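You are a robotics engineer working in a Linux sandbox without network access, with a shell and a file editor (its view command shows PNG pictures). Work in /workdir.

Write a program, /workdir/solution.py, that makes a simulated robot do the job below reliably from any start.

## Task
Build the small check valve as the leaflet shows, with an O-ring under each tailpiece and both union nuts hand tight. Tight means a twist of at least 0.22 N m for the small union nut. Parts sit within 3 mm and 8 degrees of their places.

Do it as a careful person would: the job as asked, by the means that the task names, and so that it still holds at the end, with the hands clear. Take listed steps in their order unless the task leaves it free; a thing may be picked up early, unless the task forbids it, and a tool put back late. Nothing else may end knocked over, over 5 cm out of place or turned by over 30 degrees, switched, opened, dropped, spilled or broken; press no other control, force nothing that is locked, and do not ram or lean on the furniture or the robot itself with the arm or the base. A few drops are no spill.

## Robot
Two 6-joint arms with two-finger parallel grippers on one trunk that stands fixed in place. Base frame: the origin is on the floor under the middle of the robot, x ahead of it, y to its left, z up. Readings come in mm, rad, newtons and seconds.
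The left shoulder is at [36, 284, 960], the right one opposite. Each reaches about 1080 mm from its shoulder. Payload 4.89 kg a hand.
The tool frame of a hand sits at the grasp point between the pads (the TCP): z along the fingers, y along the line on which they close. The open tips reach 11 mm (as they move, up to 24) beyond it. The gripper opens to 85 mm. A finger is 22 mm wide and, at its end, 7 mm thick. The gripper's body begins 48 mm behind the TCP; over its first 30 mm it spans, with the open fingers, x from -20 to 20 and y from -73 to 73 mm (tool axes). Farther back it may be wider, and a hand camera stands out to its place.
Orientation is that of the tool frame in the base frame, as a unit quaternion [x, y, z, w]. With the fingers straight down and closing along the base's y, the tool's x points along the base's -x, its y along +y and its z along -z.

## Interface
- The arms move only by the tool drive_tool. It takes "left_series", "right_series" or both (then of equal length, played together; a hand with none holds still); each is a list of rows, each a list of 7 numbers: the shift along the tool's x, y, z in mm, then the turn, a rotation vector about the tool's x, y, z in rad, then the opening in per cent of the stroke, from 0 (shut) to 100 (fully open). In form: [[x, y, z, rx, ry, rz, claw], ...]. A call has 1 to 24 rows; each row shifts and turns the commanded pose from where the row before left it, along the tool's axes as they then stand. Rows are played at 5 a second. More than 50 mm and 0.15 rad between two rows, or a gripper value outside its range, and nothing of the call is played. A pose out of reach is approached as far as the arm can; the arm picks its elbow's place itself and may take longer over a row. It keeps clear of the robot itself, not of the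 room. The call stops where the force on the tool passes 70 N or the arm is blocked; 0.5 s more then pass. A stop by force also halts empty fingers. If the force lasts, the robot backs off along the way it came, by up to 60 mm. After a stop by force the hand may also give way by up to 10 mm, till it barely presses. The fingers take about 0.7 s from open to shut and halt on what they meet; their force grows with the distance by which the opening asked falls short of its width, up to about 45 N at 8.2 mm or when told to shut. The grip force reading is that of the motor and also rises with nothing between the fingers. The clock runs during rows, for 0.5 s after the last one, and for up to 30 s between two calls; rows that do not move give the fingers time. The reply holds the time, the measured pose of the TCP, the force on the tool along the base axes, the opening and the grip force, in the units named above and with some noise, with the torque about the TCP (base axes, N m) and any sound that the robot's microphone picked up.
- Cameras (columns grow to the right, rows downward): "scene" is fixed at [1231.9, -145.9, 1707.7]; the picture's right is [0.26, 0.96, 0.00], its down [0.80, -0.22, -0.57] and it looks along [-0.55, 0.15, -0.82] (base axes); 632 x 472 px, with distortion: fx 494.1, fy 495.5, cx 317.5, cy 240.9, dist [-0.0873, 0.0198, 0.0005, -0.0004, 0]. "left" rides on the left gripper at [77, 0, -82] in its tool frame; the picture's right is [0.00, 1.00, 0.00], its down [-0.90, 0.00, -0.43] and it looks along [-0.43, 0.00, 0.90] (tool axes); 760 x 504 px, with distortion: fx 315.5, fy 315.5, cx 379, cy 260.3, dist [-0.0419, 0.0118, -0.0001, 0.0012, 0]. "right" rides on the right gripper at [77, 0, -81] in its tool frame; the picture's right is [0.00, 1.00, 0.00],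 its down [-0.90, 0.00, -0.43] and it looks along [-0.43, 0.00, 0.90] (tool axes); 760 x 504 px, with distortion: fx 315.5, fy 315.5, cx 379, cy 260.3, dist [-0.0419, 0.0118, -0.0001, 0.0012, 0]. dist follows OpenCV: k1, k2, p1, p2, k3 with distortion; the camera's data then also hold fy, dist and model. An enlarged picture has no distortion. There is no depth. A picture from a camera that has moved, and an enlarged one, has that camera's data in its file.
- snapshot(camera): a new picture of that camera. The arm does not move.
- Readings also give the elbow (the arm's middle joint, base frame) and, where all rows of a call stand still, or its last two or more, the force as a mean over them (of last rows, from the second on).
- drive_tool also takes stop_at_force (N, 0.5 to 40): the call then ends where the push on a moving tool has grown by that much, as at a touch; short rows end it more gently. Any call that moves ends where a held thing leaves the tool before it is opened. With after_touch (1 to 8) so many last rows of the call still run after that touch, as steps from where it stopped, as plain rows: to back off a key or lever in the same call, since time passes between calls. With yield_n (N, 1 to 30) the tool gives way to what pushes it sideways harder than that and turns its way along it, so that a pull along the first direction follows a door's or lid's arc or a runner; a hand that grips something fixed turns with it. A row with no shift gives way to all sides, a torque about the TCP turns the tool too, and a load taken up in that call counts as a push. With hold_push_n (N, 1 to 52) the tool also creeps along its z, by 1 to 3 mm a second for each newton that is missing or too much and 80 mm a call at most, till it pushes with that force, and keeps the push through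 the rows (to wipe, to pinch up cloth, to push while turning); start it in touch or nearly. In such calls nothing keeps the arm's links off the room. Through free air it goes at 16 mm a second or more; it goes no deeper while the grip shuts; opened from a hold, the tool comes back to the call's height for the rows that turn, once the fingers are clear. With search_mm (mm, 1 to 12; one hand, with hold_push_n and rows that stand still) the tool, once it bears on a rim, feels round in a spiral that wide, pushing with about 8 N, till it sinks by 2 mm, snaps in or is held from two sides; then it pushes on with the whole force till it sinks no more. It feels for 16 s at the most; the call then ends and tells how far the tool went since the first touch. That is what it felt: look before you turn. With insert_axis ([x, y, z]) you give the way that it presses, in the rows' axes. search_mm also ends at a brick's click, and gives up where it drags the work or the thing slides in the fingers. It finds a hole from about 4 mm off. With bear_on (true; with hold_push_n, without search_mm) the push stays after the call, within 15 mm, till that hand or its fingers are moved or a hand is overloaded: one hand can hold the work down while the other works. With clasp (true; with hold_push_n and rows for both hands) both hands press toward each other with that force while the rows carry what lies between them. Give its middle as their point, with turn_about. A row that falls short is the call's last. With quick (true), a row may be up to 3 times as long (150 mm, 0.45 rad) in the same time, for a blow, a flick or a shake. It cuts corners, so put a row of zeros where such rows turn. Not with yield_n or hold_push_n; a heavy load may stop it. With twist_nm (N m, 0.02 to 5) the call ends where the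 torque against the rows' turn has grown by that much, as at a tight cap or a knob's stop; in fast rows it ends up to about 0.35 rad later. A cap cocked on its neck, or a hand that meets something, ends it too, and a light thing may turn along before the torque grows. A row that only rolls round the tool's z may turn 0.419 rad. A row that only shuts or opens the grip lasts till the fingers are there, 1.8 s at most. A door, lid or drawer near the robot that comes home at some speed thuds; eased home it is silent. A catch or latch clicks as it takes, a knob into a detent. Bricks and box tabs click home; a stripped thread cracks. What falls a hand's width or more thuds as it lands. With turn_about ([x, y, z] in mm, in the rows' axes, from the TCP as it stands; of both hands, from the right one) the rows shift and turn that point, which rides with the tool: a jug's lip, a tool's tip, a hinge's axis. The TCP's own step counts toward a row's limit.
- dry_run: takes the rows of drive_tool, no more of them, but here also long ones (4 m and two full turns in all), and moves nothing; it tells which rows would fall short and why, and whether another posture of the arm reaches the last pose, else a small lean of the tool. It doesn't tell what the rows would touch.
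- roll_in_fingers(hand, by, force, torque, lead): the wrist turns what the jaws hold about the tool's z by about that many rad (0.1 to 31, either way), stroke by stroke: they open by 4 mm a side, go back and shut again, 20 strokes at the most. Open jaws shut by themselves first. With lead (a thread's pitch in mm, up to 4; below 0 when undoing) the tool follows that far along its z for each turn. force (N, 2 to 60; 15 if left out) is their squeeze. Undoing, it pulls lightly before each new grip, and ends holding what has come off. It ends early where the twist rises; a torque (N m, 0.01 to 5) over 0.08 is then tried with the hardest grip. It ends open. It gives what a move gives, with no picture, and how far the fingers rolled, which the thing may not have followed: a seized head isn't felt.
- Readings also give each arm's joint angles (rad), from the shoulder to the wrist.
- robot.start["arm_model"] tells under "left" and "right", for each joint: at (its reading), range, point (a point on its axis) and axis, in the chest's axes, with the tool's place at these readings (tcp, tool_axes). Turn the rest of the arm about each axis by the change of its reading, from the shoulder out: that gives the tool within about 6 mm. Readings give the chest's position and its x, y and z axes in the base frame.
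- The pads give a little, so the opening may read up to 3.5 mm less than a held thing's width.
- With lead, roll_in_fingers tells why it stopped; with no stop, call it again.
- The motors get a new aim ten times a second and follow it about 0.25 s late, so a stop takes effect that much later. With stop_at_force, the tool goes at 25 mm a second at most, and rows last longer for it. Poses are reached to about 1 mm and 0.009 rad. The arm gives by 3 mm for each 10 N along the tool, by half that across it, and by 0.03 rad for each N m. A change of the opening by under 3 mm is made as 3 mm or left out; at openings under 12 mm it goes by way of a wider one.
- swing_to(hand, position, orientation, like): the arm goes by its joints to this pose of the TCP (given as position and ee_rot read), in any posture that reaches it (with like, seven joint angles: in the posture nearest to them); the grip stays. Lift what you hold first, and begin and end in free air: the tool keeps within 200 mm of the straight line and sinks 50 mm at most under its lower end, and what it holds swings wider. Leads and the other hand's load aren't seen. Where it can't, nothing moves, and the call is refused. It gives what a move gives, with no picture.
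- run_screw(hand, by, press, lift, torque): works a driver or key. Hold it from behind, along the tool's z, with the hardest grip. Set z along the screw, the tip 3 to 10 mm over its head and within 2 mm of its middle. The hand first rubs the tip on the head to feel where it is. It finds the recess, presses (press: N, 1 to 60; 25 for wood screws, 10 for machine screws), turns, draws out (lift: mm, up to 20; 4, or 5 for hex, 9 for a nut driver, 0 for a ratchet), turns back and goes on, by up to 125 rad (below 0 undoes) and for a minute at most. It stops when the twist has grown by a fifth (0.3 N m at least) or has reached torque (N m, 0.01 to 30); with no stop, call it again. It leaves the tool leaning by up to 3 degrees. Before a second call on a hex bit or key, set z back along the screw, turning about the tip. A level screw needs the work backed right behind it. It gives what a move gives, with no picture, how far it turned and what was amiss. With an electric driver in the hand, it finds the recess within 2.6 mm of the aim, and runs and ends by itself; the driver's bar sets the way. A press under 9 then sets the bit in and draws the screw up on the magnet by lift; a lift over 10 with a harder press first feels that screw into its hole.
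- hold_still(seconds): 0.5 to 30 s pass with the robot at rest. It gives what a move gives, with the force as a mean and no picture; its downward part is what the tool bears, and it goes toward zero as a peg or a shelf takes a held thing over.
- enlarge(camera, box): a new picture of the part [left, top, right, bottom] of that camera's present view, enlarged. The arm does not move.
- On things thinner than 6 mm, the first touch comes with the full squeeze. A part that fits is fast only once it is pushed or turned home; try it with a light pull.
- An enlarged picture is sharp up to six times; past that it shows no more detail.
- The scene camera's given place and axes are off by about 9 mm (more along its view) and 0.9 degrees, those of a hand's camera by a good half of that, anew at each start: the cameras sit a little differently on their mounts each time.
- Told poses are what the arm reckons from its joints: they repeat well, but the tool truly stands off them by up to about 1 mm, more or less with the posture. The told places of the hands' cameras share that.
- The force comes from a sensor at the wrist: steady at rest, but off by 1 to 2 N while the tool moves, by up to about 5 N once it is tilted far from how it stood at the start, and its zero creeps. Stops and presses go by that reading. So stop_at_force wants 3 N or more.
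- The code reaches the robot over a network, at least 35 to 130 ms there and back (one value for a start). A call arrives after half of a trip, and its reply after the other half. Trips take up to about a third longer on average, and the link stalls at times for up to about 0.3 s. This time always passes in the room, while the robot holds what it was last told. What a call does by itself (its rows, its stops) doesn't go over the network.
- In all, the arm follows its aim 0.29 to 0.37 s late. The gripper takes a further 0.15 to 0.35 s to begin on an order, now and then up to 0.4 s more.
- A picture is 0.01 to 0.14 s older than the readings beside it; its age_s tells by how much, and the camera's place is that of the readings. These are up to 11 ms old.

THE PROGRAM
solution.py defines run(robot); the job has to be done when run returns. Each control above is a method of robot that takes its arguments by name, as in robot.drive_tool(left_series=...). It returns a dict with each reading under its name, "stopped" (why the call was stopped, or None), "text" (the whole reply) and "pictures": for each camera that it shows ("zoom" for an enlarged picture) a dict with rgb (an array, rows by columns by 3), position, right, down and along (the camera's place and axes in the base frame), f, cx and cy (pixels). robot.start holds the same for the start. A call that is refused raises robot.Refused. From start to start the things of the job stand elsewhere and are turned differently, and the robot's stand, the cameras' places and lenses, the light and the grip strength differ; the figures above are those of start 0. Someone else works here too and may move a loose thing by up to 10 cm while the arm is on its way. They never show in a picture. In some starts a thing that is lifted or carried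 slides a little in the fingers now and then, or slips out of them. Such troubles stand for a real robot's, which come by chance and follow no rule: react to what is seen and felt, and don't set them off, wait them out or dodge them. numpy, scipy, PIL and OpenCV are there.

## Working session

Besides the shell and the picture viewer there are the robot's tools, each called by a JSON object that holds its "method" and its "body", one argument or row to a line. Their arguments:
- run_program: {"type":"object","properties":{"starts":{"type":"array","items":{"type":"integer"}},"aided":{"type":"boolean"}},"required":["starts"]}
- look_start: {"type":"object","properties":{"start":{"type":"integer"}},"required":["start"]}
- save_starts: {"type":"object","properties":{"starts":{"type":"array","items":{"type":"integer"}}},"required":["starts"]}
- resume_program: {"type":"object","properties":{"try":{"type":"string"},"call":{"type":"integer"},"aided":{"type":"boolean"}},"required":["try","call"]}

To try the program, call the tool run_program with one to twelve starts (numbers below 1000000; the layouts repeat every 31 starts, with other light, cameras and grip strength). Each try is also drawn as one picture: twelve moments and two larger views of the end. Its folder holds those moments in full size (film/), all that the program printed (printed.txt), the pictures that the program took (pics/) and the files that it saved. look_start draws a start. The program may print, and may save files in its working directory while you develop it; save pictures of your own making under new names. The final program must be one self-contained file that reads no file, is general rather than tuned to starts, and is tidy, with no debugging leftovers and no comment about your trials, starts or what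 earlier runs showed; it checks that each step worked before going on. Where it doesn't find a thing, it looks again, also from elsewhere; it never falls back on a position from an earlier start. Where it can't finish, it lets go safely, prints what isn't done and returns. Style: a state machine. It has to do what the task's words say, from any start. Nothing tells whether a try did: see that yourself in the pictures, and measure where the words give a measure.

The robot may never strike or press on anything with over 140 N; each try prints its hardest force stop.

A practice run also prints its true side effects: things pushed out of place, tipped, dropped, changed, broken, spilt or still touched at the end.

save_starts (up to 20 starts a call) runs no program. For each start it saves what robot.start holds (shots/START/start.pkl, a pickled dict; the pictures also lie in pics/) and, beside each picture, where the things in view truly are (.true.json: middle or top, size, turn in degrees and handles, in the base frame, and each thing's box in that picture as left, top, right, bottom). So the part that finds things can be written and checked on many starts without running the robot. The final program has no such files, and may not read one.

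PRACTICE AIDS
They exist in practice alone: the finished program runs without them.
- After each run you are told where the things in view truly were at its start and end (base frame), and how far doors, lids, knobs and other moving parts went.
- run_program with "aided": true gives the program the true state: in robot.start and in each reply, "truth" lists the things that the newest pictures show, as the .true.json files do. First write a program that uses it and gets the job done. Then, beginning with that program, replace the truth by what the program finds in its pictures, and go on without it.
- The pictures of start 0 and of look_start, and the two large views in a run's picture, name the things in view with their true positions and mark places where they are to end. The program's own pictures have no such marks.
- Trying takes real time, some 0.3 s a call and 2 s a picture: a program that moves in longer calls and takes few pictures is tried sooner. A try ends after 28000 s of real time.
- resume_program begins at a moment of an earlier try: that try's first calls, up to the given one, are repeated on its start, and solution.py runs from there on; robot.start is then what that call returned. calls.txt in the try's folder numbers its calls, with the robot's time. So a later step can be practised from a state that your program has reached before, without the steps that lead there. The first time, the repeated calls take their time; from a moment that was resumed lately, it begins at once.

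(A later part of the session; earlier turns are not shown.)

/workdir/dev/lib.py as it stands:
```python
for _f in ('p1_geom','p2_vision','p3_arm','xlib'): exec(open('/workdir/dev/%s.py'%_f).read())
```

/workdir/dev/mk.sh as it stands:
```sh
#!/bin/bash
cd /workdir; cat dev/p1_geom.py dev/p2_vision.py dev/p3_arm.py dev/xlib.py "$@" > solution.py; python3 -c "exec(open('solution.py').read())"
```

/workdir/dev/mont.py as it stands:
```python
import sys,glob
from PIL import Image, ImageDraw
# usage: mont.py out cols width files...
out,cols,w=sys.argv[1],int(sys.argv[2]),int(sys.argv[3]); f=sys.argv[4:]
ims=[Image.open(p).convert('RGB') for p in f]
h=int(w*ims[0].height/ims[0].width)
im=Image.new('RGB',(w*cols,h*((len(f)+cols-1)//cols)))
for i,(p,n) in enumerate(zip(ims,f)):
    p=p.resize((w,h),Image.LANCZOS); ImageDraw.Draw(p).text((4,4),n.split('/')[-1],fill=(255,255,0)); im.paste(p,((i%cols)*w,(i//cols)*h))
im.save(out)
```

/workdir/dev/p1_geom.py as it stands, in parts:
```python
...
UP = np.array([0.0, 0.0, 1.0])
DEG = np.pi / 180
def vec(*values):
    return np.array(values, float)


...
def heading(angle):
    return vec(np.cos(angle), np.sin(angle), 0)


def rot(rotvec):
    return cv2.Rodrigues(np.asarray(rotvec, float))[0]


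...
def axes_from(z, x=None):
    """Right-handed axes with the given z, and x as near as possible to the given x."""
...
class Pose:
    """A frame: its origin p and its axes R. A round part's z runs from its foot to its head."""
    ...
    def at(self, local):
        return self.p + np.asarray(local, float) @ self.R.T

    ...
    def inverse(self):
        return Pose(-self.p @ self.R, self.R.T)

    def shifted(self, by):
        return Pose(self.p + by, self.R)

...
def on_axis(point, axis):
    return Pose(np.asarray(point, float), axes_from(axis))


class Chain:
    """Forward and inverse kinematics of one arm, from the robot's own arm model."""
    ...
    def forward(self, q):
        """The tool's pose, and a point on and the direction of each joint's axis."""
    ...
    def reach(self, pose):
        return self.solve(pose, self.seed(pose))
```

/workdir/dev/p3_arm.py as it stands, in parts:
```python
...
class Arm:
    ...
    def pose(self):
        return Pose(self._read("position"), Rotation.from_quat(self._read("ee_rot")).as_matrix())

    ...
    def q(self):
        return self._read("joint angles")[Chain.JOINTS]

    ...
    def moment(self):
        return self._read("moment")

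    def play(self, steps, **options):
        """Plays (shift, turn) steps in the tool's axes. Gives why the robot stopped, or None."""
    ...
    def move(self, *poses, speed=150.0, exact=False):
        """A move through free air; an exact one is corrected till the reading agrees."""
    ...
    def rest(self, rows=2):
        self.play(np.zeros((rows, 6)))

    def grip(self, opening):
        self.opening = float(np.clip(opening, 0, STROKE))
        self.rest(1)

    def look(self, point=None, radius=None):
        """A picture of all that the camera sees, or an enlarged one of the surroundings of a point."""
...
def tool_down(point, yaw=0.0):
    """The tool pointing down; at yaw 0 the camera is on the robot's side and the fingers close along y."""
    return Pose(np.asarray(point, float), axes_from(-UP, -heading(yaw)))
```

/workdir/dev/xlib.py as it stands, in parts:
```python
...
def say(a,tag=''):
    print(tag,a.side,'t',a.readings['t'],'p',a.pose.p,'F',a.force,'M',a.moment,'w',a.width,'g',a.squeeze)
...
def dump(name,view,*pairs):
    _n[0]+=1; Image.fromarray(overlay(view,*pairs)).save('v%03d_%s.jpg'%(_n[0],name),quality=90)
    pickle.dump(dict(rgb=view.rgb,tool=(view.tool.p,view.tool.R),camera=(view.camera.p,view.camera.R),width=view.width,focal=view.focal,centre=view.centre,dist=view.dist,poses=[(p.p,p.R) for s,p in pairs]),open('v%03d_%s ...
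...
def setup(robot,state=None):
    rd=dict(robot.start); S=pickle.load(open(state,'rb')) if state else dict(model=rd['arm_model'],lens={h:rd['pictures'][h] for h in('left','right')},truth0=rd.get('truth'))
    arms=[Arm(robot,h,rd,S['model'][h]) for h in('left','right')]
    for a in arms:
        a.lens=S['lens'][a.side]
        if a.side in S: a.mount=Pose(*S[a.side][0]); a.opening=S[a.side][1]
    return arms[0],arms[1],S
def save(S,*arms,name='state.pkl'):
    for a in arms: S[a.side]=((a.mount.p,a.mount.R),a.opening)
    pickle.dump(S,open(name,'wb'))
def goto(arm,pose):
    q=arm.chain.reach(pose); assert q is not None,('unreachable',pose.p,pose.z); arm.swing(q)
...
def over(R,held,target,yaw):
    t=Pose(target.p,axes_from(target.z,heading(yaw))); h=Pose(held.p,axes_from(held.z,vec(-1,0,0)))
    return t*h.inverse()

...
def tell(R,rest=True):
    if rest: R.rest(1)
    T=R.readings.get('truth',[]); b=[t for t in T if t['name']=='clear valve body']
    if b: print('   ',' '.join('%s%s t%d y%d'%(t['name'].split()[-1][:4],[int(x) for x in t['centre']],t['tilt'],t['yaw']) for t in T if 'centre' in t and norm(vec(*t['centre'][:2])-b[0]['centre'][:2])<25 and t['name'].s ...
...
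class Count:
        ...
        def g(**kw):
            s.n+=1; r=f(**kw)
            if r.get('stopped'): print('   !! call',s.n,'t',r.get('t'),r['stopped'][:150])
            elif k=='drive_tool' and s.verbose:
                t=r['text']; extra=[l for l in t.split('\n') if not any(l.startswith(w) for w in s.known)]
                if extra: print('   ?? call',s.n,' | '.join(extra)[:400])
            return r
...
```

{"method": "resume_program", "body": {
  "try": "019_start4",
  "call": 249,
  "aided": true
}}

```text
start 4: the program ran to its end; ended at 433 s after 30 calls; force stops 0; side effects: cv nut a is still touched; picture: runs/021_start4/film.png
truly, at the start (base frame, mm): clear valve body middle [718.0, 63.0, 823.0], turned 77.0 degrees; grey ball cage middle [746.0, -19.0, 796.0], turned -71.0 degrees; orange check ball middle [589.0, 36.0, 781.0], turned -121.0 degrees; thick seat seal middle [795.0, -10.0, 781.0], turned 0.0 degrees; small tailpiece middle [530.0, 58.0, 783.0], turned -92.0 degrees; small tailpiece middle [634.0, -66.0, 780.0], turned 15.0 degrees; white seat carrier middle [591.0, 127.0, 783.0], turned 164.0 degrees; thin o-ring middle [465.0, 85.0, 780.0], turned 0.0 degrees; small union nut middle [803.0, 104.0, 782.0], turned 1.0 degrees; thin o-ring middle [465.0, 0.0, 780.0], turned 0.0 degrees; small union nut middle [973.0, -25.0, 782.0], turned 95.0 degrees; red desk sign middle [779.0, 396.0, 807.0], turned -16.0 degrees; desk sign back leaf middle [785.0, 415.0, 807.0], turned to 0.0 degrees (shut -20.0, open 0.0); outlet tailpiece middle [623.0, 241.0, 791.0], turned -114.0 degrees; outlet union nut middle [606.0, 249.0, 791.0], turned 66.0 degrees; valve leaflet middle [514.0, 500.0, 893.0], turned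 0.0 degrees
truly, at the end (base frame, mm): clear valve body middle [715.0, 62.0, 824.0], turned 94.0 degrees; grey ball cage middle [715.0, 62.0, 819.0], turned -4.0 degrees; orange check ball middle [715.0, 62.0, 830.0], turned -149.0 degrees; thick seat seal middle [715.0, 62.0, 846.0], turned 78.0 degrees; small tailpiece middle [715.0, 62.0, 890.0], turned -76.0 degrees; small tailpiece middle [634.0, -66.0, 780.0], turned 15.0 degrees; white seat carrier middle [715.0, 62.0, 863.0], turned 177.0 degrees; thin o-ring middle [715.0, 62.0, 876.0], turned 77.0 degrees; small union nut middle [715.0, 62.0, 884.0], turned 137.0 degrees; thin o-ring middle [465.0, 0.0, 780.0], turned 0.0 degrees; small union nut middle [973.0, -25.0, 782.0], turned 95.0 degrees; plywood valve board middle [700.0, 40.0, 769.0], turned 0.0 degrees; outlet tailpiece middle [623.0, 241.0, 791.0], turned -114.0 degrees; outlet union nut middle [606.0, 249.0, 791.0], turned 66.0 degrees; clear check valve middle [550.0, 274.0, 791.0], turned 66.0 degrees; blue parts tray middle [925.0, 215.0, 770.0], turned 2.0 degrees
truly, parts that move: desk sign back leaf turns from -20 (shut) to 0 (open) degrees: 0 at the start, 0 to 0 on the way, 0 at the end
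    body[715, 62, 823] t0 y78 tail[715, 62, 890] t0 y-92 o-ri[716, 62, 876] t0 y60
 gripped left t 370.4 p [802.  104.  795.7] F [-0.4 -0.6  0.7] M [ 0.09 -0.01  0.01] w 51.8 g 38.9
 in hand nut share 0.87 [ 0.36 -0.13 14.  ] [ 0.53 -0.01] expected [ 0.56  0.58 13.7 ] [0.11 0.03] w 51.8 g 39.0
    body[715, 62, 823] t0 y78 tail[715, 62, 890] t0 y-92 o-ri[716, 62, 876] t0 y60
 in hand nut share 0.85 [ 0.3  -0.14 14.05] [ 0.58 -0.08] expected [ 0.36 -0.13 14.  ] [ 0.53 -0.01] w 51.8 g 38.6
    body[715, 62, 823] t0 y78 tail[715, 62, 890] t0 y-92 o-ri[716, 62, 876] t0 y60 nut[715, 62, 919] t1 y121
== mark nut_over 265
20 [-0.11  0.36 19.76] [-0.2 -0.2  0.2]
    body[715, 62, 823] t0 y78 tail[715, 62, 890] t0 y-92 o-ri[716, 62, 876] t0 y60 nut[715, 62, 908] t0 y121
10 [-0.01  0.16  9.56] [ 0.1 -0.3  0.4]
    body[715, 62, 823] t0 y78 tail[715, 62, 890] t0 y-92 o-ri[716, 62, 876] t0 y60 nut[715, 62, 898] t0 y121
7 [-0.11  0.16  6.76] [-0.6  0.   0. ]
    body[715, 62, 823] t0 y78 tail[715, 62, 890] t0 y-92 o-ri[716, 62, 876] t0 y60 nut[715, 62, 895] t0 y121
4 [-0.11  0.26  3.86] [-0.5  0.  -0.1]
    body[715, 62, 823] t0 y78 tail[715, 62, 890] t0 y-92 o-ri[716, 62, 876] t0 y60 nut[715, 62, 892] t0 y121
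2 [-0.11  0.26  1.76] [-0.2 -0.2  0.4]
    body[715, 62, 823] t0 y78 tail[715, 62, 890] t0 y-92 o-ri[716, 62, 876] t0 y60 nut[715, 62, 890] t0 y121
0 [-0.11  0.16 -0.34] [-0.6 -0.5  0.1]
    body[715, 62, 823] t0 y78 tail[715, 62, 890] t0 y-92 o-ri[716, 62, 876] t0 y60 nut[715, 62, 888] t0 y121
-2 [-0.01  0.16 -2.04] [-0.4 -0.1 -0.1]
    body[715, 62, 823] t0 y78 tail[715, 62, 890] t0 y-92 o-ri[715, 62, 876] t0 y60 nut[715, 62, 886] t0 y121
-4 [-0.21  0.36 -3.74] [-0.5 -0.3  0.1]
    body[715, 62, 824] t0 y78 tail[715, 61, 890] t0 y-92 o-ri[715, 62, 876] t0 y61 nut[715, 62, 885] t0 y121
   !! call 25 t 399.8 stopped in row 3 (left hand): the force on the tool changed by as much as was asked; the commanded pose now lies on the row's line, as far along as th
-6 [-0.31  0.36 -3.74] [-0.4 -0.2  0.1]
    body[715, 62, 824] t0 y78 tail[715, 61, 890] t0 y-92 o-ri[715, 62, 876] t0 y61 nut[715, 62, 885] t0 y121
== mark nut_on 276
   text: s rolled: 6.004
strokes: 4
 left t 430.6 p [715.4  62.1 898.8] F [-0.7  0.2  0.1] M [-0.03 -0.09  0.  ] w 64.6 g 0.0
[-0.3   0.24 -3.24]
    body[715, 62, 824] t0 y94 tail[715, 62, 890] t0 y-76 o-ri[715, 62, 876] t0 y77 nut[715, 62, 884] t0 y137
```

```bash
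cd /workdir; cat > dev/e14.py <<'E'
def run(robot):
    robot=Count(robot); L,R,S=setup(robot,'/workdir/runs/021_start4/nut_on.pkl'); A=L; top=S['top']; h=Pose(*S['h'])
    def st(tag): print(tag,'t',A.readings['t'],'z %.1f'%((A.pose*h).p-top)[2],A.pose.p[:2],'q6 %.2f'%A.q[5],A.force,A.moment,A.width); tell(A,False)
    st('start')
    for push in (5,12,25,40):
        A.play(np.zeros((5,6)),hold_push_n=push); st('push %d'%push)
        n=int((2.8-A.q[5])/.2) if 0 else 5
        A.play([[0,0,0,0,0,.15]]*5,hold_push_n=push); st(' turned')
    dump('a',A.look(top,40))
E
dev/mk.sh dev/e14.py
```

```text
(no output)
```

{"method": "resume_program", "body": {
  "try": "021_start4",
  "call": 276,
  "aided": true
}}

```text
start 4: the program ran to its end; ended at 415 s after 9 calls; force stops 0; side effects: cv nut a is still touched; picture: runs/022_start4/film.png
truly, at the start (base frame, mm): clear valve body middle [718.0, 63.0, 823.0], turned 77.0 degrees; grey ball cage middle [746.0, -19.0, 796.0], turned -71.0 degrees; orange check ball middle [589.0, 36.0, 781.0], turned -121.0 degrees; thick seat seal middle [795.0, -10.0, 781.0], turned 0.0 degrees; small tailpiece middle [530.0, 58.0, 783.0], turned -92.0 degrees; small tailpiece middle [634.0, -66.0, 780.0], turned 15.0 degrees; white seat carrier middle [591.0, 127.0, 783.0], turned 164.0 degrees; thin o-ring middle [465.0, 85.0, 780.0], turned 0.0 degrees; small union nut middle [803.0, 104.0, 782.0], turned 1.0 degrees; thin o-ring middle [465.0, 0.0, 780.0], turned 0.0 degrees; small union nut middle [973.0, -25.0, 782.0], turned 95.0 degrees; red desk sign middle [779.0, 396.0, 807.0], turned -16.0 degrees; desk sign back leaf middle [785.0, 415.0, 807.0], turned to 0.0 degrees (shut -20.0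, open 0.0); outlet tailpiece middle [623.0, 241.0, 791.0], turned -114.0 degrees; outlet union nut middle [606.0, 249.0, 791.0], turned 66.0 degrees; valve leaflet middle [514.0, 500.0, 893.0], turned 0.0 degrees
truly, at the end (base frame, mm): clear valve body middle [715.0, 62.0, 824.0], turned 35.0 degrees; small tailpiece middle [715.0, 62.0, 890.0], turned -135.0 degrees; small tailpiece middle [634.0, -66.0, 780.0], turned 15.0 degrees; thin o-ring middle [715.0, 62.0, 876.0], turned 18.0 degrees; small union nut middle [715.0, 62.0, 883.0], turned -43.0 degrees; thin o-ring middle [465.0, 0.0, 780.0], turned 0.0 degrees; small union nut middle [973.0, -25.0, 782.0], turned 95.0 degrees; plywood valve board middle [700.0, 40.0, 769.0], turned 0.0 degrees; outlet tailpiece middle [623.0, 241.0, 791.0], turned -114.0 degrees; outlet union nut middle [606.0, 249.0, 791.0], turned 66.0 degrees; clear check valve middle [550.0, 274.0, 791.0], turned 66.0 degrees; blue parts tray middle [925.0, 215.0, 770.0], turned 2.0 degrees; inlet union nut middle [495.0, 298.0, 791.0], turned -114.0 degrees; red desk sign middle [779.0, 396.0, 807.0], turned -16.0 degrees; inlet tailpiece middle [478.0, 306.0, 791.0], turned 66.0 degrees; desk sign back leaf middle [785.0, 415.0, 807.0], turned to 0.0 degrees (shut -20.0, open 0.0)
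truly, parts that move: desk sign back leaf turns from -20 (shut) to 0 (open) degrees: 0 at the start, 0 to 0 on the way, 0 at the end
start t 400.8 z -3.6 [715.1  61.9] q6 -0.18 [-0.6 -0.1  0.3] [ 0.03 -0.07  0.  ] 51.8
    body[715, 62, 824] t0 y78 tail[715, 61, 890] t0 y-92 o-ri[715, 62, 876] t0 y61 nut[715, 62, 885] t0 y121
push 5 t 402.6 z -3.7 [715.1  61.9] q6 -0.18 [-1.1  0.1  4.1] [ 0.07 -0.02  0.  ] 51.8
    body[715, 62, 824] t0 y78 tail[715, 61, 890] t0 y-92 o-ri[715, 62, 876] t0 y61 nut[715, 62, 884] t0 y121
 turned t 404.4 z -3.8 [715.2  62.1] q6 -0.93 [0.2 1.1 3.3] [ 0.14 -0.21  0.04] 51.8
    body[715, 62, 824] t0 y36 tail[715, 62, 890] t0 y-134 o-ri[715, 62, 876] t0 y19 nut[715, 62, 884] t0 y78
push 12 t 406.1 z -3.8 [715.1  62.2] q6 -0.93 [-1.5  0.2 11.5] [ 0.12 -0.17  0.04] 51.8
    body[715, 62, 824] t0 y36 tail[715, 62, 890] t0 y-134 o-ri[715, 62, 876] t0 y18 nut[715, 62, 884] t0 y78
 turned t 407.9 z -4.1 [715.3  62.1] q6 -1.67 [-0.9 -0.4 11.2] [ 0.02 -0.21  0.05] 51.8
    body[715, 62, 824] t0 y35 tail[715, 62, 890] t0 y-134 o-ri[715, 62, 876] t0 y18 nut[715, 62, 884] t0 y35
push 25 t 409.6 z -4.3 [715.1  62.3] q6 -1.68 [-3.3  0.9 25.3] [ 0.1  -0.04  0.02] 51.8
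    body[715, 62, 823] t0 y35 tail[715, 62, 890] t0 y-134 o-ri[715, 62, 876] t0 y18 nut[715, 62, 884] t0 y35
 turned t 411.4 z -4.8 [715.3  62.4] q6 -2.43 [-3.4  1.4 25.5] [ 0.08 -0.01  0.05] 51.8
    body[715, 62, 823] t0 y35 tail[715, 62, 890] t0 y-135 o-ri[715, 62, 876] t0 y18 nut[715, 62, 884] t0 y-8
push 40 t 413.1 z -14.4 [716.2  62.2] q6 -2.43 [-2.7  4.2 30.4] [ 0.06 -0.02  0.02] 51.8
    body[715, 62, 823] t0 y35 tail[715, 62, 890] t0 y-135 o-ri[715, 62, 876] t0 y18 nut[715, 62, 884] t0 y-8
   ?? call 8 left hand out of reach, approached as far as the arm can: row 5 (row 5: joint 6 at its end (1 is at the shoulder); short by 0.0 mm and 0.105 rad)
 turned t 414.9 z -24.2 [716.3  61.7] q6 -3.06 [-0.3  4.2 30.2] [0.09 0.   0.05] 51.5
    body[715, 62, 824] t0 y35 tail[715, 62, 890] t0 y-135 o-ri[715, 62, 876] t0 y18 nut[715, 62, 883] t0 y-43
```

```bash
cd /workdir; cat > dev/e14.py <<'E'
def side_grip(point,yaw,pitch):
    return Pose(point,axes_from(heading(yaw)*np.cos(pitch)-UP*np.sin(pitch),UP))
def run(robot):
    robot=Count(robot); L,R,S=setup(robot,'/workdir/runs/021_start4/nut_on.pkl'); A=L; H=R; top=S['top']; h=Pose(*S['h'])
    def mark(name): A.rest(1); S['top']=top; print('== mark',name,robot.n+276); save(S,L,R,name=name+'.pkl')
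    def st(tag): print(tag,'t',A.readings['t'],'z %.1f'%((A.pose*h).p-top)[2],'q6 %.2f'%A.q[5],A.force,A.moment,A.width,'H',H.force,H.moment); tell(A,False)
    yaw=.63; g=side_grip(vec(*top[:2],826),yaw,12*DEG)
    # worker's fingers across the holder's line
    A.grip(60); A.move(tool_down(A.pose.p,yaw-1.4)); A.move(tool_down(A.pose.p,yaw-.7))
    H.grip(75); goto(H,g.shifted(-g.z*80+UP*80)); H.move(g.shifted(-g.z*60)); H.move(g,speed=50,exact=True); H.grip(0); say(H); tell(H); dump('h',H.look(top-UP*20,70))
    mark('held'); z=A.pose.p[2]
    for k in range(20):
        a=tool_down(vec(*top[:2],z),yaw+.7); A.move(a,exact=True); A.grip(0)
        stop=A.play([[0,0,.14*3/2/np.pi,0,0,.14]]*10,twist_nm=.3); st('stroke %d'%k)
        z=A.pose.p[2]
        if stop: A.rest(3); st('  rest'); break
        A.grip(60)
    A.grip(60); st('open'); dump('h',H.look(top-UP*20,70)); mark('tight')
E
dev/mk.sh dev/e14.py
```

```text
(no output)
```

{"method": "resume_program", "body": {
  "try": "021_start4",
  "call": 276,
  "aided": true
}}

```text
start 4: the program crashed; ended at 407 s after 4 calls; force stops 0; side effects: none; picture: runs/023_start4/film.png
truly, at the start (base frame, mm): clear valve body middle [718.0, 63.0, 823.0], turned 77.0 degrees; grey ball cage middle [746.0, -19.0, 796.0], turned -71.0 degrees; orange check ball middle [589.0, 36.0, 781.0], turned -121.0 degrees; thick seat seal middle [795.0, -10.0, 781.0], turned 0.0 degrees; small tailpiece middle [530.0, 58.0, 783.0], turned -92.0 degrees; small tailpiece middle [634.0, -66.0, 780.0], turned 15.0 degrees; white seat carrier middle [591.0, 127.0, 783.0], turned 164.0 degrees; thin o-ring middle [465.0, 85.0, 780.0], turned 0.0 degrees; small union nut middle [803.0, 104.0, 782.0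], turned 1.0 degrees; thin o-ring middle [465.0, 0.0, 780.0], turned 0.0 degrees; small union nut middle [973.0, -25.0, 782.0], turned 95.0 degrees; red desk sign middle [779.0, 396.0, 807.0], turned -16.0 degrees; desk sign back leaf middle [785.0, 415.0, 807.0], turned to 0.0 degrees (shut -20.0, open 0.0); outlet tailpiece middle [623.0, 241.0, 791.0], turned -114.0 degrees; outlet union nut middle [606.0, 249.0, 791.0], turned 66.0 degrees; valve leaflet middle [514.0, 500.0, 893.0], turned 0.0 degrees
truly, at the end (base frame, mm): clear valve body middle [714.0, 62.0, 823.0], turned 78.0 degrees; small tailpiece middle [714.0, 62.0, 890.0], turned -92.0 degrees; small tailpiece middle [634.0, -66.0, 780.0], turned 15.0 degrees; white seat carrier middle [714.0, 62.0, 863.0], turned 160.0 degrees; small union nut middle [714.0, 62.0, 884.0], turned 121.0 degrees; thin o-ring middle [465.0, 0.0, 780.0], turned 0.0 degrees; small union nut middle [973.0, -25.0, 782.0], turned 95.0 degrees; plywood valve board middle [700.0, 40.0, 769.0], turned 0.0 degrees; outlet tailpiece middle [623.0, 241.0, 791.0], turned -114.0 degrees; outlet union nut middle [606.0, 249.0, 791.0], turned 66.0 degrees; clear check valve middle [550.0, 274.0, 791.0], turned 66.0 degrees; blue parts tray middle [925.0, 215.0, 770.0], turned 2.0 degrees; inlet union nut middle [495.0, 298.0, 791.0], turned -114.0 degrees; red desk sign middle [779.0, 396.0, 807.0], turned -16.0 degrees; inlet tailpiece middle [478.0, 306.0, 791.0], turned 66.0 degrees; desk sign back leaf middle [785.0, 415.0, 807.0], turned to 0.0 degrees (shut -20.0, open 0.0)
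truly, parts that move: desk sign back leaf turns from -20 (shut) to 0 (open) degrees: 0 at the start, 0 to 0 on the way, 0 at the end
Traceback (most recent call last):
  File "solution.py", line 681, in run
    H.grip(75); goto(H,g.shifted(-g.z*80+UP*80)); H.move(g.shifted(-g.z*60)); H.move(g,speed=50,exact=True); H.grip(0); say(H); tell(H); dump('h',H.look(top-UP*20,70))
                ~~~~^^^^^^^^^^^^^^^^^^^^^^^^^^^^
  File "solution.py", line 608, in goto
    q=arm.chain.reach(pose); assert q is not None,('unreachable',pose.p,pose.z); arm.swing(q)
                                    ^^^^^^^^^^^^^
AssertionError: ('unreachable', array([651.74,  15.68, 922.63]), array([ 0.79,  0.58, -0.21]))
```

```bash
cd /workdir; head -16 runs/023*/printed.txt | cut -c1-200; ls runs/023*/film | tail -4;  python3 dev/mont.py /tmp/a.png 3 530 runs/023*/v*.jpg $(ls runs/023*/film/* | tail -1)
```

```text
Traceback (most recent call last):
  File "solution.py", line 681, in run
    H.grip(75); goto(H,g.shifted(-g.z*80+UP*80)); H.move(g.shifted(-g.z*60)); H.move(g,speed=50,exact=True); H.grip(0); say(H); tell(H); dump('h',H.look(top-UP*20,70))
                ~~~~^^^^^^^^^^^^^^^^^^^^^^^^^^^^
  File "solution.py", line 608, in goto
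    q=arm.chain.reach(pose); assert q is not None,('unreachable',pose.p,pose.z); arm.swing(q)
                                    ^^^^^^^^^^^^^
AssertionError: ('unreachable', array([651.74,  15.68, 922.63]), array([ 0.79,  0.58, -0.21]))
08_407s.png
09_407s.png
10_407s.png
11_407s.pngTraceback (most recent call last):
  File "/workdir/dev/mont.py", line 5, in <module>
    ims=[Image.open(p).convert('RGB') for p in f]
         ~~~~~~~~~~^^^
    fp = builtins.open(filename, "rb")
FileNotFoundError: [Errno 2] No such file or directory: 'runs/023*/v*.jpg'
```

View /tmp/a.png

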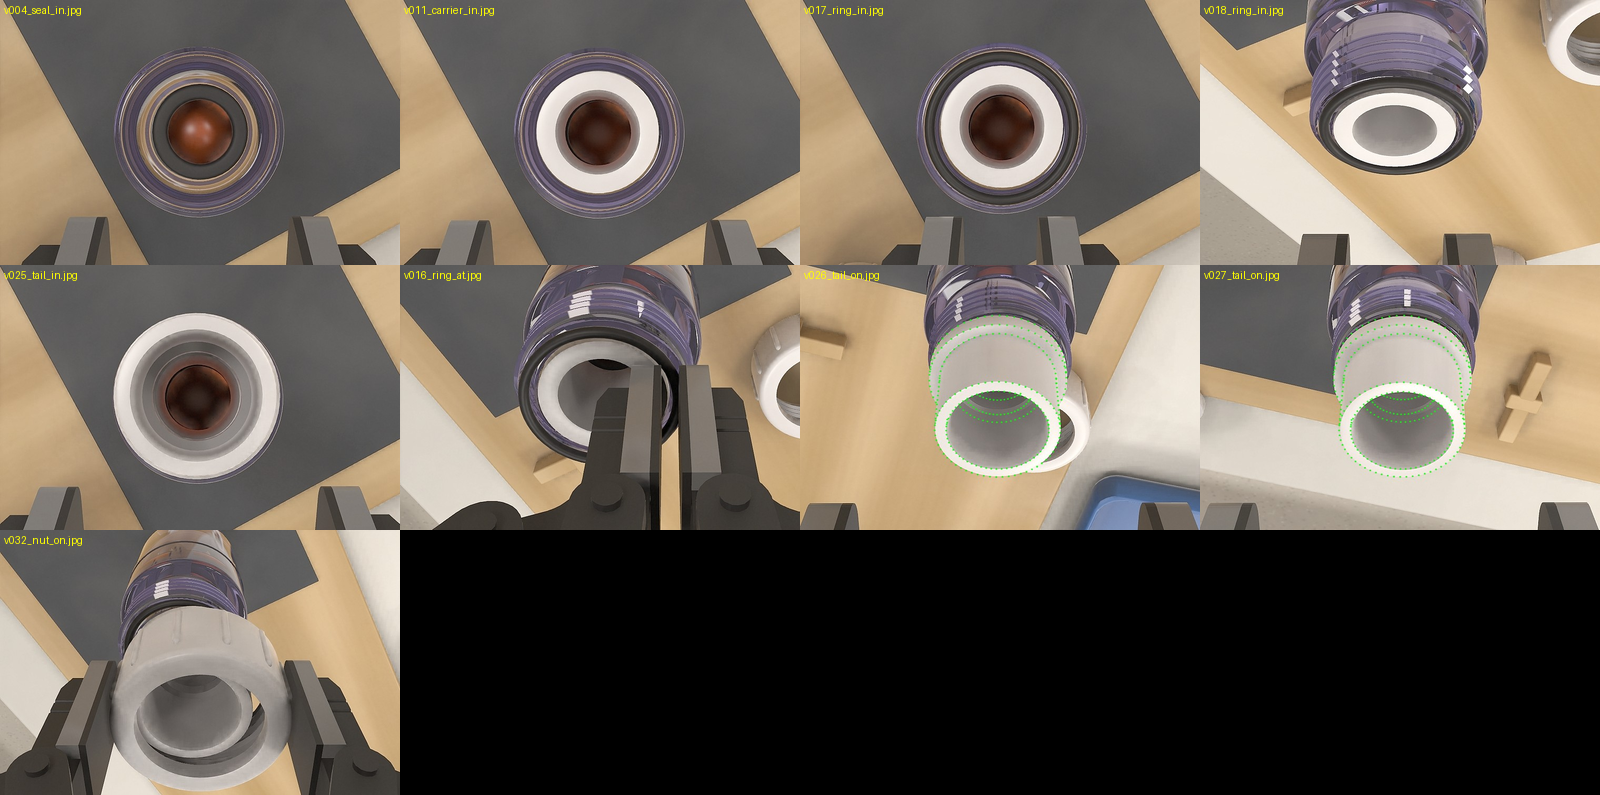

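```bash
cd /workdir; sed -i '1a import os\nif os.path.exists(sys.argv[1]): os.remove(sys.argv[1])' dev/mont.py; cat > /tmp/t.py <<'E'
exec(open('/workdir/dev/lib.py').read())
for n in (4,10):
  st=pickle.load(open('/workdir/shots/%d/start.pkl'%n,'rb'))
  print(n,st['chest position'],[st[h+'_joint angles'] for h in('left','right')],st['left_position'],st['right_position'])
for h in('left','right'):
    m=st['arm_model'][h]
    for k in('at','range','point','axis'): print(h,k,np.array(m[k]).tolist())
    print(m['tcp'],m['tool_axes'])
E
python3 /tmp/t.py; python3 dev/mont.py /tmp/a.png 2 780 runs/021*/film/00* runs/021*/film/11*
```

```text
4 [0.1, 0.1, 960.1] [[-0.108, 0.279, 0.0, 1.433, 1.712, 1.571, -0.108], [0.218, 0.049, 0.0, 1.58, 1.63, 1.569, 0.218]] [676.3, 352.0, 1071.1] [531.2, -178.0, 1119.8]
10 [0.2, 0.0, 960.0] [[0.208, 0.038, 0.0, 1.48, 1.518, 1.571, 0.208], [-0.033, 0.002, 0.0, 1.67, 1.672, 1.571, -0.033]] [529.5, 184.3, 1163.0] [555.1, -302.3, 1103.2]
left at [0.20717, 0.03892, 0.00017, 1.47969, 1.51861, 1.57062, 0.20752]
left range [[-2.96706, 2.96706], [-1.65806, 1.95477], [0.0, 0.0], [0.03491, 2.86234], [-1.15192, 4.76475], [-2.96706, 2.96706], [-3.05433, 3.05433]]
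left point [[60.0, 420.0, 0.0], [31.6, 285.0, 0.0], [31.6, 285.0, 0.0], [74.8, 409.7, 424.7], [457.9, 329.2, 445.1], [431.7, 205.0, 445.1], [529.6, 184.4, 345.1]]
left axis [[0.0, 0.0, -1.0], [0.2056, 0.9786, 0.0], [0.0, 0.0, 0.0], [0.2056, 0.9786, 0.0], [-0.2056, -0.9786, 0.0], [0.9786, -0.2056, 0.0], [0.0, 0.0002, 1.0]]
[529.6, 184.3, 203.0] [[-1.0, -0.0005, 0.0], [-0.0005, 1.0, -0.0002], [0.0, -0.0002, -1.0]]
right at [-0.03351, 0.00157, 0.0, 1.6708, 1.6729, 1.57027, -0.03351]
right range [[-2.96706, 2.96706], [-1.65806, 1.95477], [0.0, 0.0], [0.03491, 2.86234], [-1.15192, 4.76475], [-2.96706, 2.96706], [-3.05433, 3.05433]]
right point [[60.0, -420.0, 0.0], [64.6, -282.1, 0.0], [64.6, -282.1, 0.0], [60.9, -413.0, 425.0], [450.7, -426.1, 385.2], [454.9, -299.2, 385.2], [554.9, -302.5, 285.3]]
right axis [[0.0, 0.0, 1.0], [0.0335, 0.9994, 0.0], [0.0, 0.0, 0.0], [0.0335, 0.9994, 0.0], [-0.0335, -0.9994, 0.0], [-0.9994, 0.0335, -0.0004], [0.0005, 0.0005, -1.0]]
[555.0, -302.4, 143.2] [[-1.0, 0.0, -0.0005], [0.0, 1.0, 0.0005], [0.0005, 0.0005, -1.0]]
```

View /tmp/a.png

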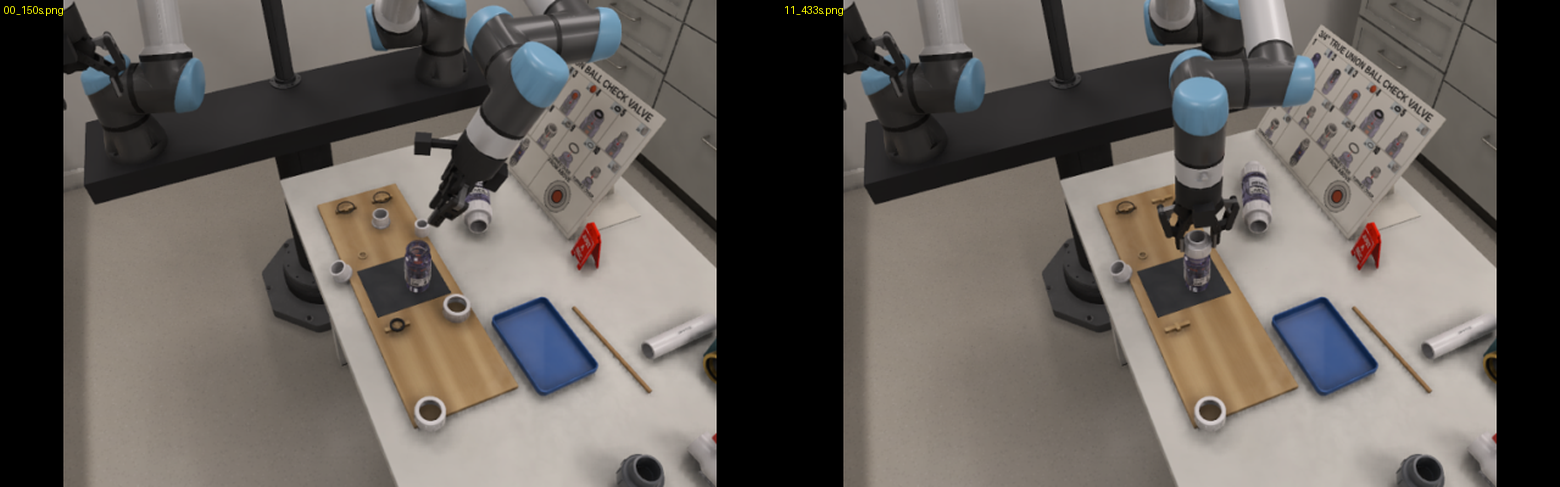

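```bash
cd /workdir; cat > /tmp/t.py <<'E'
exec(open('/workdir/dev/lib.py').read())
st=pickle.load(open('/workdir/shots/4/start.pkl','rb'))
C={h:Chain(st['arm_model'][h],Pose(vec(0,0,960),np.eye(3))) for h in('left','right')}
def side(point,yaw,pitch,up): return Pose(point,axes_from(heading(yaw)*np.cos(pitch)-UP*np.sin(pitch),UP*up))
for S in (vec(620,40,1010),vec(620,-110,1010),vec(700,-10,1010)):
  print(S,'worker',C['left'].reach(tool_down(S+UP*62,-.5)))
  for psi in (0,20,60,75,90):
    for p in (-5,-10):
        a=C['right'].reach(side(S,psi*DEG,p*DEG,-1)); b=C['right'].reach(side(S,psi*DEG,-p*DEG,1))
        print(psi,p,a,b,None if a is None else C['right'].forward(a)[1][3])
E
python3 /tmp/t.py
```

```text
[ 620.   40. 1010.] worker [ 0.4   0.42  1.24  1.66  1.57 -0.1 ]
0 -5 [ 0.72  0.92  1.63  4.24  2.29 -0.08] None [471.55 -47.61 889.59]
0 -10 [ 0.72  0.98  1.58  4.36  2.28 -0.15] [ 0.72  0.75  1.76  3.85  2.28 -2.99] [482.47 -40.52 870.61]
20 -5 [ 0.58  0.85  1.83  4.34  1.8  -0.02] None [ 470.28 -144.01  889.31]
20 -10 [ 0.58  0.91  1.78  4.44  1.8  -0.04] None [ 480.16 -138.33  869.57]
60 -5 [0.25 0.86 1.81 4.36 0.78 0.09] None [ 543.04 -288.81  889.69]
60 -10 [0.26 0.91 1.76 4.49 0.79 0.17] [0.26 0.68 1.93 3.93 0.79 2.97] [ 556.43 -283.25  870.98]
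75 -5 [0.18 0.91 1.65 4.34 0.45 0.18] [0.18 0.78 1.79 3.94 0.45 2.96] [ 600.12 -314.31  890.94]
75 -10 [0.19 0.97 1.58 4.51 0.48 0.35] [0.19 0.7  1.84 3.73 0.48 2.79] [ 618.84 -308.18  875.39]
90 -5 None None None
90 -10 None None None
[ 620. -110. 1010.] worker [0.58 0.68 0.83 1.51 1.57 0.08]
0 -5 [ 0.47  0.79  2.01  4.47  2.03 -0.04] None [ 444.52 -219.18  889.39]
0 -10 [ 0.46  0.85  1.96  4.58  2.03 -0.09] None [ 455.54 -215.09  869.86]
20 -5 [0.26 0.76 2.13 4.55 1.48 0.01] None [ 434.54 -312.99  889.3 ]
20 -10 [0.26 0.82 2.09 4.65 1.48 0.02] None [ 445.6  -309.78  869.51]
60 -5 [-0.08  0.8   1.96  4.53  0.46  0.18] [-0.08  0.66  2.09  4.12  0.46  2.96] [ 509.59 -447.01  890.89]
60 -10 [-0.07  0.86  1.9   4.71  0.48  0.34] [-0.07  0.58  2.13  3.9   0.48  2.8 ] [ 529.18 -445.79  875.2 ]
75 -5 None None None
75 -10 None None None
90 -5 None None None
90 -10 None None None
[ 700.  -10. 1010.] worker [ 0.42  0.68  0.83  1.51  1.57 -0.08]
0 -5 [ 0.56  0.94  1.6   4.21  2.13 -0.05] None [ 535.3  -111.98  889.44]
0 -10 [ 0.56  0.99  1.55  4.31  2.12 -0.11] None [ 546.33 -106.82  870.07]
20 -5 [ 0.41  0.88  1.75  4.29  1.63 -0.01] None [ 532.37 -205.34  889.29]
20 -10 [ 0.41  0.93  1.71  4.38  1.63 -0.01] None [ 542.85 -200.94  869.49]
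60 -5 [0.13 0.92 1.64 4.27 0.66 0.11] None [ 609.66 -343.06  889.94]
60 -10 [0.13 0.98 1.57 4.4  0.67 0.22] [0.13 0.74 1.78 3.81 0.67 2.92] [ 624.95 -338.79  871.93]
75 -5 None None None
75 -10 None None None
90 -5 None None None
90 -10 None None None
```

```bash
cd /workdir; cat > dev/e14.py <<'E'
def side(point,yaw,pitch,up): return Pose(point,axes_from(heading(yaw)*np.cos(pitch)-UP*np.sin(pitch),UP*up))
def run(robot):
    robot=Count(robot); L,R,S=setup(robot,'/workdir/runs/021_start4/nut_on.pkl'); A=L; H=R; top=S['top']; h=Pose(*S['h'])
    def mark(name): A.rest(1); S['top']=top; print('== mark',name,robot.n+276); save(S,L,R,name=name+'.pkl')
    def st(tag): print(tag,'t',A.readings['t'],'z %.1f'%((A.pose*h).p-top)[2],'q6 %.2f'%A.q[5],A.force,A.moment,A.width,'H',H.force,H.moment); tell(A,False)
    def roll(X,by,rate=.4,**o):
        n=int(abs(by)/rate)+1; X.aim=Pose(X.aim.p,X.aim.R@rot(UP*by)); s=X.play([[0,0,0,0,0,by/n]]*n,**o)
        if o: X.aim=X.pose
        return s
    for k in range(3):
        if k:
            z=A.pose.p[2]; A.grip(60); A.move(Pose(vec(*top[:2],z),axes_from(-UP,A.pose.R[:,0]))); roll(A,A.q[5]-2.8); A.grip(0)
        A.play(np.zeros((3,6)),hold_push_n=20); roll(A,A.q[5]+2.8,hold_push_n=20); st('stroke')
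    z=A.pose.p[2]; A.grip(60); A.move(tool_down(vec(*top[:2],z),-2.)); A.move(tool_down(vec(*top[:2],z),-.5),exact=True); A.grip(0); st('regrip'); mark('rundown')
    body=A.pose.inverse()*on_axis(top-104.5*UP,UP)
    A.move(A.pose.shifted(UP*60),speed=50); st('lifted')
    station=on_axis(vec(620,40,1010-52),UP); goto(A,over(A,body,station,-.5)); b=A.pose*body
    g=side(b.at(52*UP),40*DEG,0,-1); g=g.shifted(-g.z*6)
    H.grip(75); goto(H,g.shifted(-g.z*70)); dump('h',H.look(g.p,80)); H.move(g,speed=50,exact=True); H.grip(0); say(H); st('held'); dump('h',H.look(g.p,80))
    hb=H.pose.inverse()*b; S['hb']=(hb.p,hb.R); mark('held'); top=b.at(104.5*UP)
    for k in range(3):
        z=A.pose.p[2]; A.grip(60); A.move(Pose(vec(*top[:2],z),axes_from(-UP,A.pose.R[:,0]))); roll(A,A.q[5]-2.8); A.grip(0); st('gripped')
        for j in range(10):
            stop=A.play([[0,0,.1*3/2/np.pi,0,0,.1]]*5,twist_nm=.3); st('  turn')
            if stop or A.moment[2]>.3: break
        A.aim=A.pose
        if stop or A.moment[2]>.3: break
    A.rest(5); st('rest'); A.grip(60); st('open'); dump('h',H.look(g.p,80)); mark('tight')
E
dev/mk.sh dev/e14.py
```

```text
(no output)
```

{"method": "resume_program", "body": {
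  "try": "021_start4",
  "call": 276,
  "aided": true
}}

```text
start 4: the program crashed; ended at 407 s after 4 calls; force stops 0; side effects: none; picture: runs/024_start4/film.png
truly, at the start (base frame, mm): clear valve body middle [718.0, 63.0, 823.0], turned 77.0 degrees; grey ball cage middle [746.0, -19.0, 796.0], turned -71.0 degrees; orange check ball middle [589.0, 36.0, 781.0], turned -121.0 degrees; thick seat seal middle [795.0, -10.0, 781.0], turned 0.0 degrees; small tailpiece middle [530.0, 58.0, 783.0], turned -92.0 degrees; small tailpiece middle [634.0, -66.0, 780.0], turned 15.0 degrees; white seat carrier middle [591.0, 127.0, 783.0], turned 164.0 degrees; thin o-ring middle [465.0, 85.0, 780.0], turned 0.0 degrees; small union nut middle [803.0, 104.0, 782.0], turned 1.0 degrees; thin o-ring middle [465.0, 0.0, 780.0], turned 0.0 degrees; small union nut middle [973.0, -25.0, 782.0], turned 95.0 degrees; red desk sign middle [779.0, 396.0, 807.0], turned -16.0 degrees; desk sign back leaf middle [785.0, 415.0, 807.0], turned to 0.0 degrees (shut -20.0, open 0.0); outlet tailpiece middle [623.0, 241.0, 791.0], turned -114.0 degrees; outlet union nut middle [606.0, 249.0, 791.0], turned 66.0 degrees; valve leaflet middle [514.0, 500.0, 893.0], turned 0.0 degrees
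truly, at the end (base frame, mm): clear valve body middle [715.0, 63.0, 823.0], turned 77.0 degrees; small tailpiece middle [714.0, 62.0, 890.0], turned -92.0 degrees; small tailpiece middle [634.0, -66.0, 780.0], turned 15.0 degrees; white seat carrier middle [714.0, 63.0, 863.0], turned 160.0 degrees; small union nut middle [715.0, 63.0, 883.0], turned -29.0 degrees; thin o-ring middle [465.0, 0.0, 780.0], turned 0.0 degrees; small union nut middle [973.0, -25.0, 782.0], turned 95.0 degrees; plywood valve board middle [700.0, 40.0, 769.0], turned 0.0 degrees; outlet tailpiece middle [623.0, 241.0, 791.0], turned -114.0 degrees; outlet union nut middle [606.0, 249.0, 791.0], turned 66.0 degrees; clear check valve middle [550.0, 274.0, 791.0], turned 66.0 degrees; blue parts tray middle [925.0, 215.0, 770.0], turned 2.0 degrees; inlet union nut middle [495.0, 298.0, 791.0], turned -114.0 degrees; red desk sign middle [779.0, 396.0, 807.0], turned -16.0 degrees; inlet tailpiece middle [478.0, 306.0, 791.0], turned 66.0 degrees; desk sign back leaf middle [785.0, 415.0, 807.0], turned to 0.0 degrees (shut -20.0, open 0.0)
truly, parts that move: desk sign back leaf turns from -20 (shut) to 0 (open) degrees: 0 at the start, 0 to 0 on the way, 0 at the end
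stroke t 404.5 z -5.2 q6 -2.79 [-3.8  1.4 19.4] [0.03 0.03 0.05] 51.8 H [ 0.  -0.1 -0.3] [0.02 0.01 0.  ]
    body[715, 62, 824] t0 y77 tail[715, 62, 890] t0 y-92 nut[716, 62, 883] t1 y-29
Traceback (most recent call last):
  File "solution.py", line 683, in run
    z=A.pose.p[2]; A.grip(60); A.move(Pose(vec(*top[:2],z),axes_from(-UP,A.pose.R[:,0]))); roll(A,A.q[5]-2.8); A.grip(0)
                               ~~~~~~^^^^^^^^^^^^^^^^^^^^^^^^^^^^^^^^^^^^^^^^^^^^^^^^^^^^
  File "solution.py", line 511, in move
    raise Blocked(f"the {self.side} arm was stopped: {stopped}")
<run_path>.Blocked: the left arm was stopped: None
```

```bash
cd /workdir; head -18 runs/024*/printed.txt | cut -c1-200; python3 dev/mont.py /tmp/a.png 4 400 runs/024*/v*.jpg $(ls runs/024*/film/* | tail -1)
```

```text
stroke t 404.5 z -5.2 q6 -2.79 [-3.8  1.4 19.4] [0.03 0.03 0.05] 51.8 H [ 0.  -0.1 -0.3] [0.02 0.01 0.  ]
    body[715, 62, 824] t0 y77 tail[715, 62, 890] t0 y-92 nut[716, 62, 883] t1 y-29
Traceback (most recent call last):
  File "solution.py", line 683, in run
    z=A.pose.p[2]; A.grip(60); A.move(Pose(vec(*top[:2],z),axes_from(-UP,A.pose.R[:,0]))); roll(A,A.q[5]-2.8); A.grip(0)
                               ~~~~~~^^^^^^^^^^^^^^^^^^^^^^^^^^^^^^^^^^^^^^^^^^^^^^^^^^^^
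  File "solution.py", line 511, in move
    raise Blocked(f"the {self.side} arm was stopped: {stopped}")
<run_path>.Blocked: the left arm was stopped: NoneTraceback (most recent call last):
  File "/workdir/dev/mont.py", line 7, in <module>
    ims=[Image.open(p).convert('RGB') for p in f]
         ~~~~~~~~~~^^^
    fp = builtins.open(filename, "rb")
FileNotFoundError: [Errno 2] No such file or directory: 'runs/024*/v*.jpg'
```

View /tmp/a.png

```text
The path /tmp/a.png does not exist. Please provide a valid path.
```

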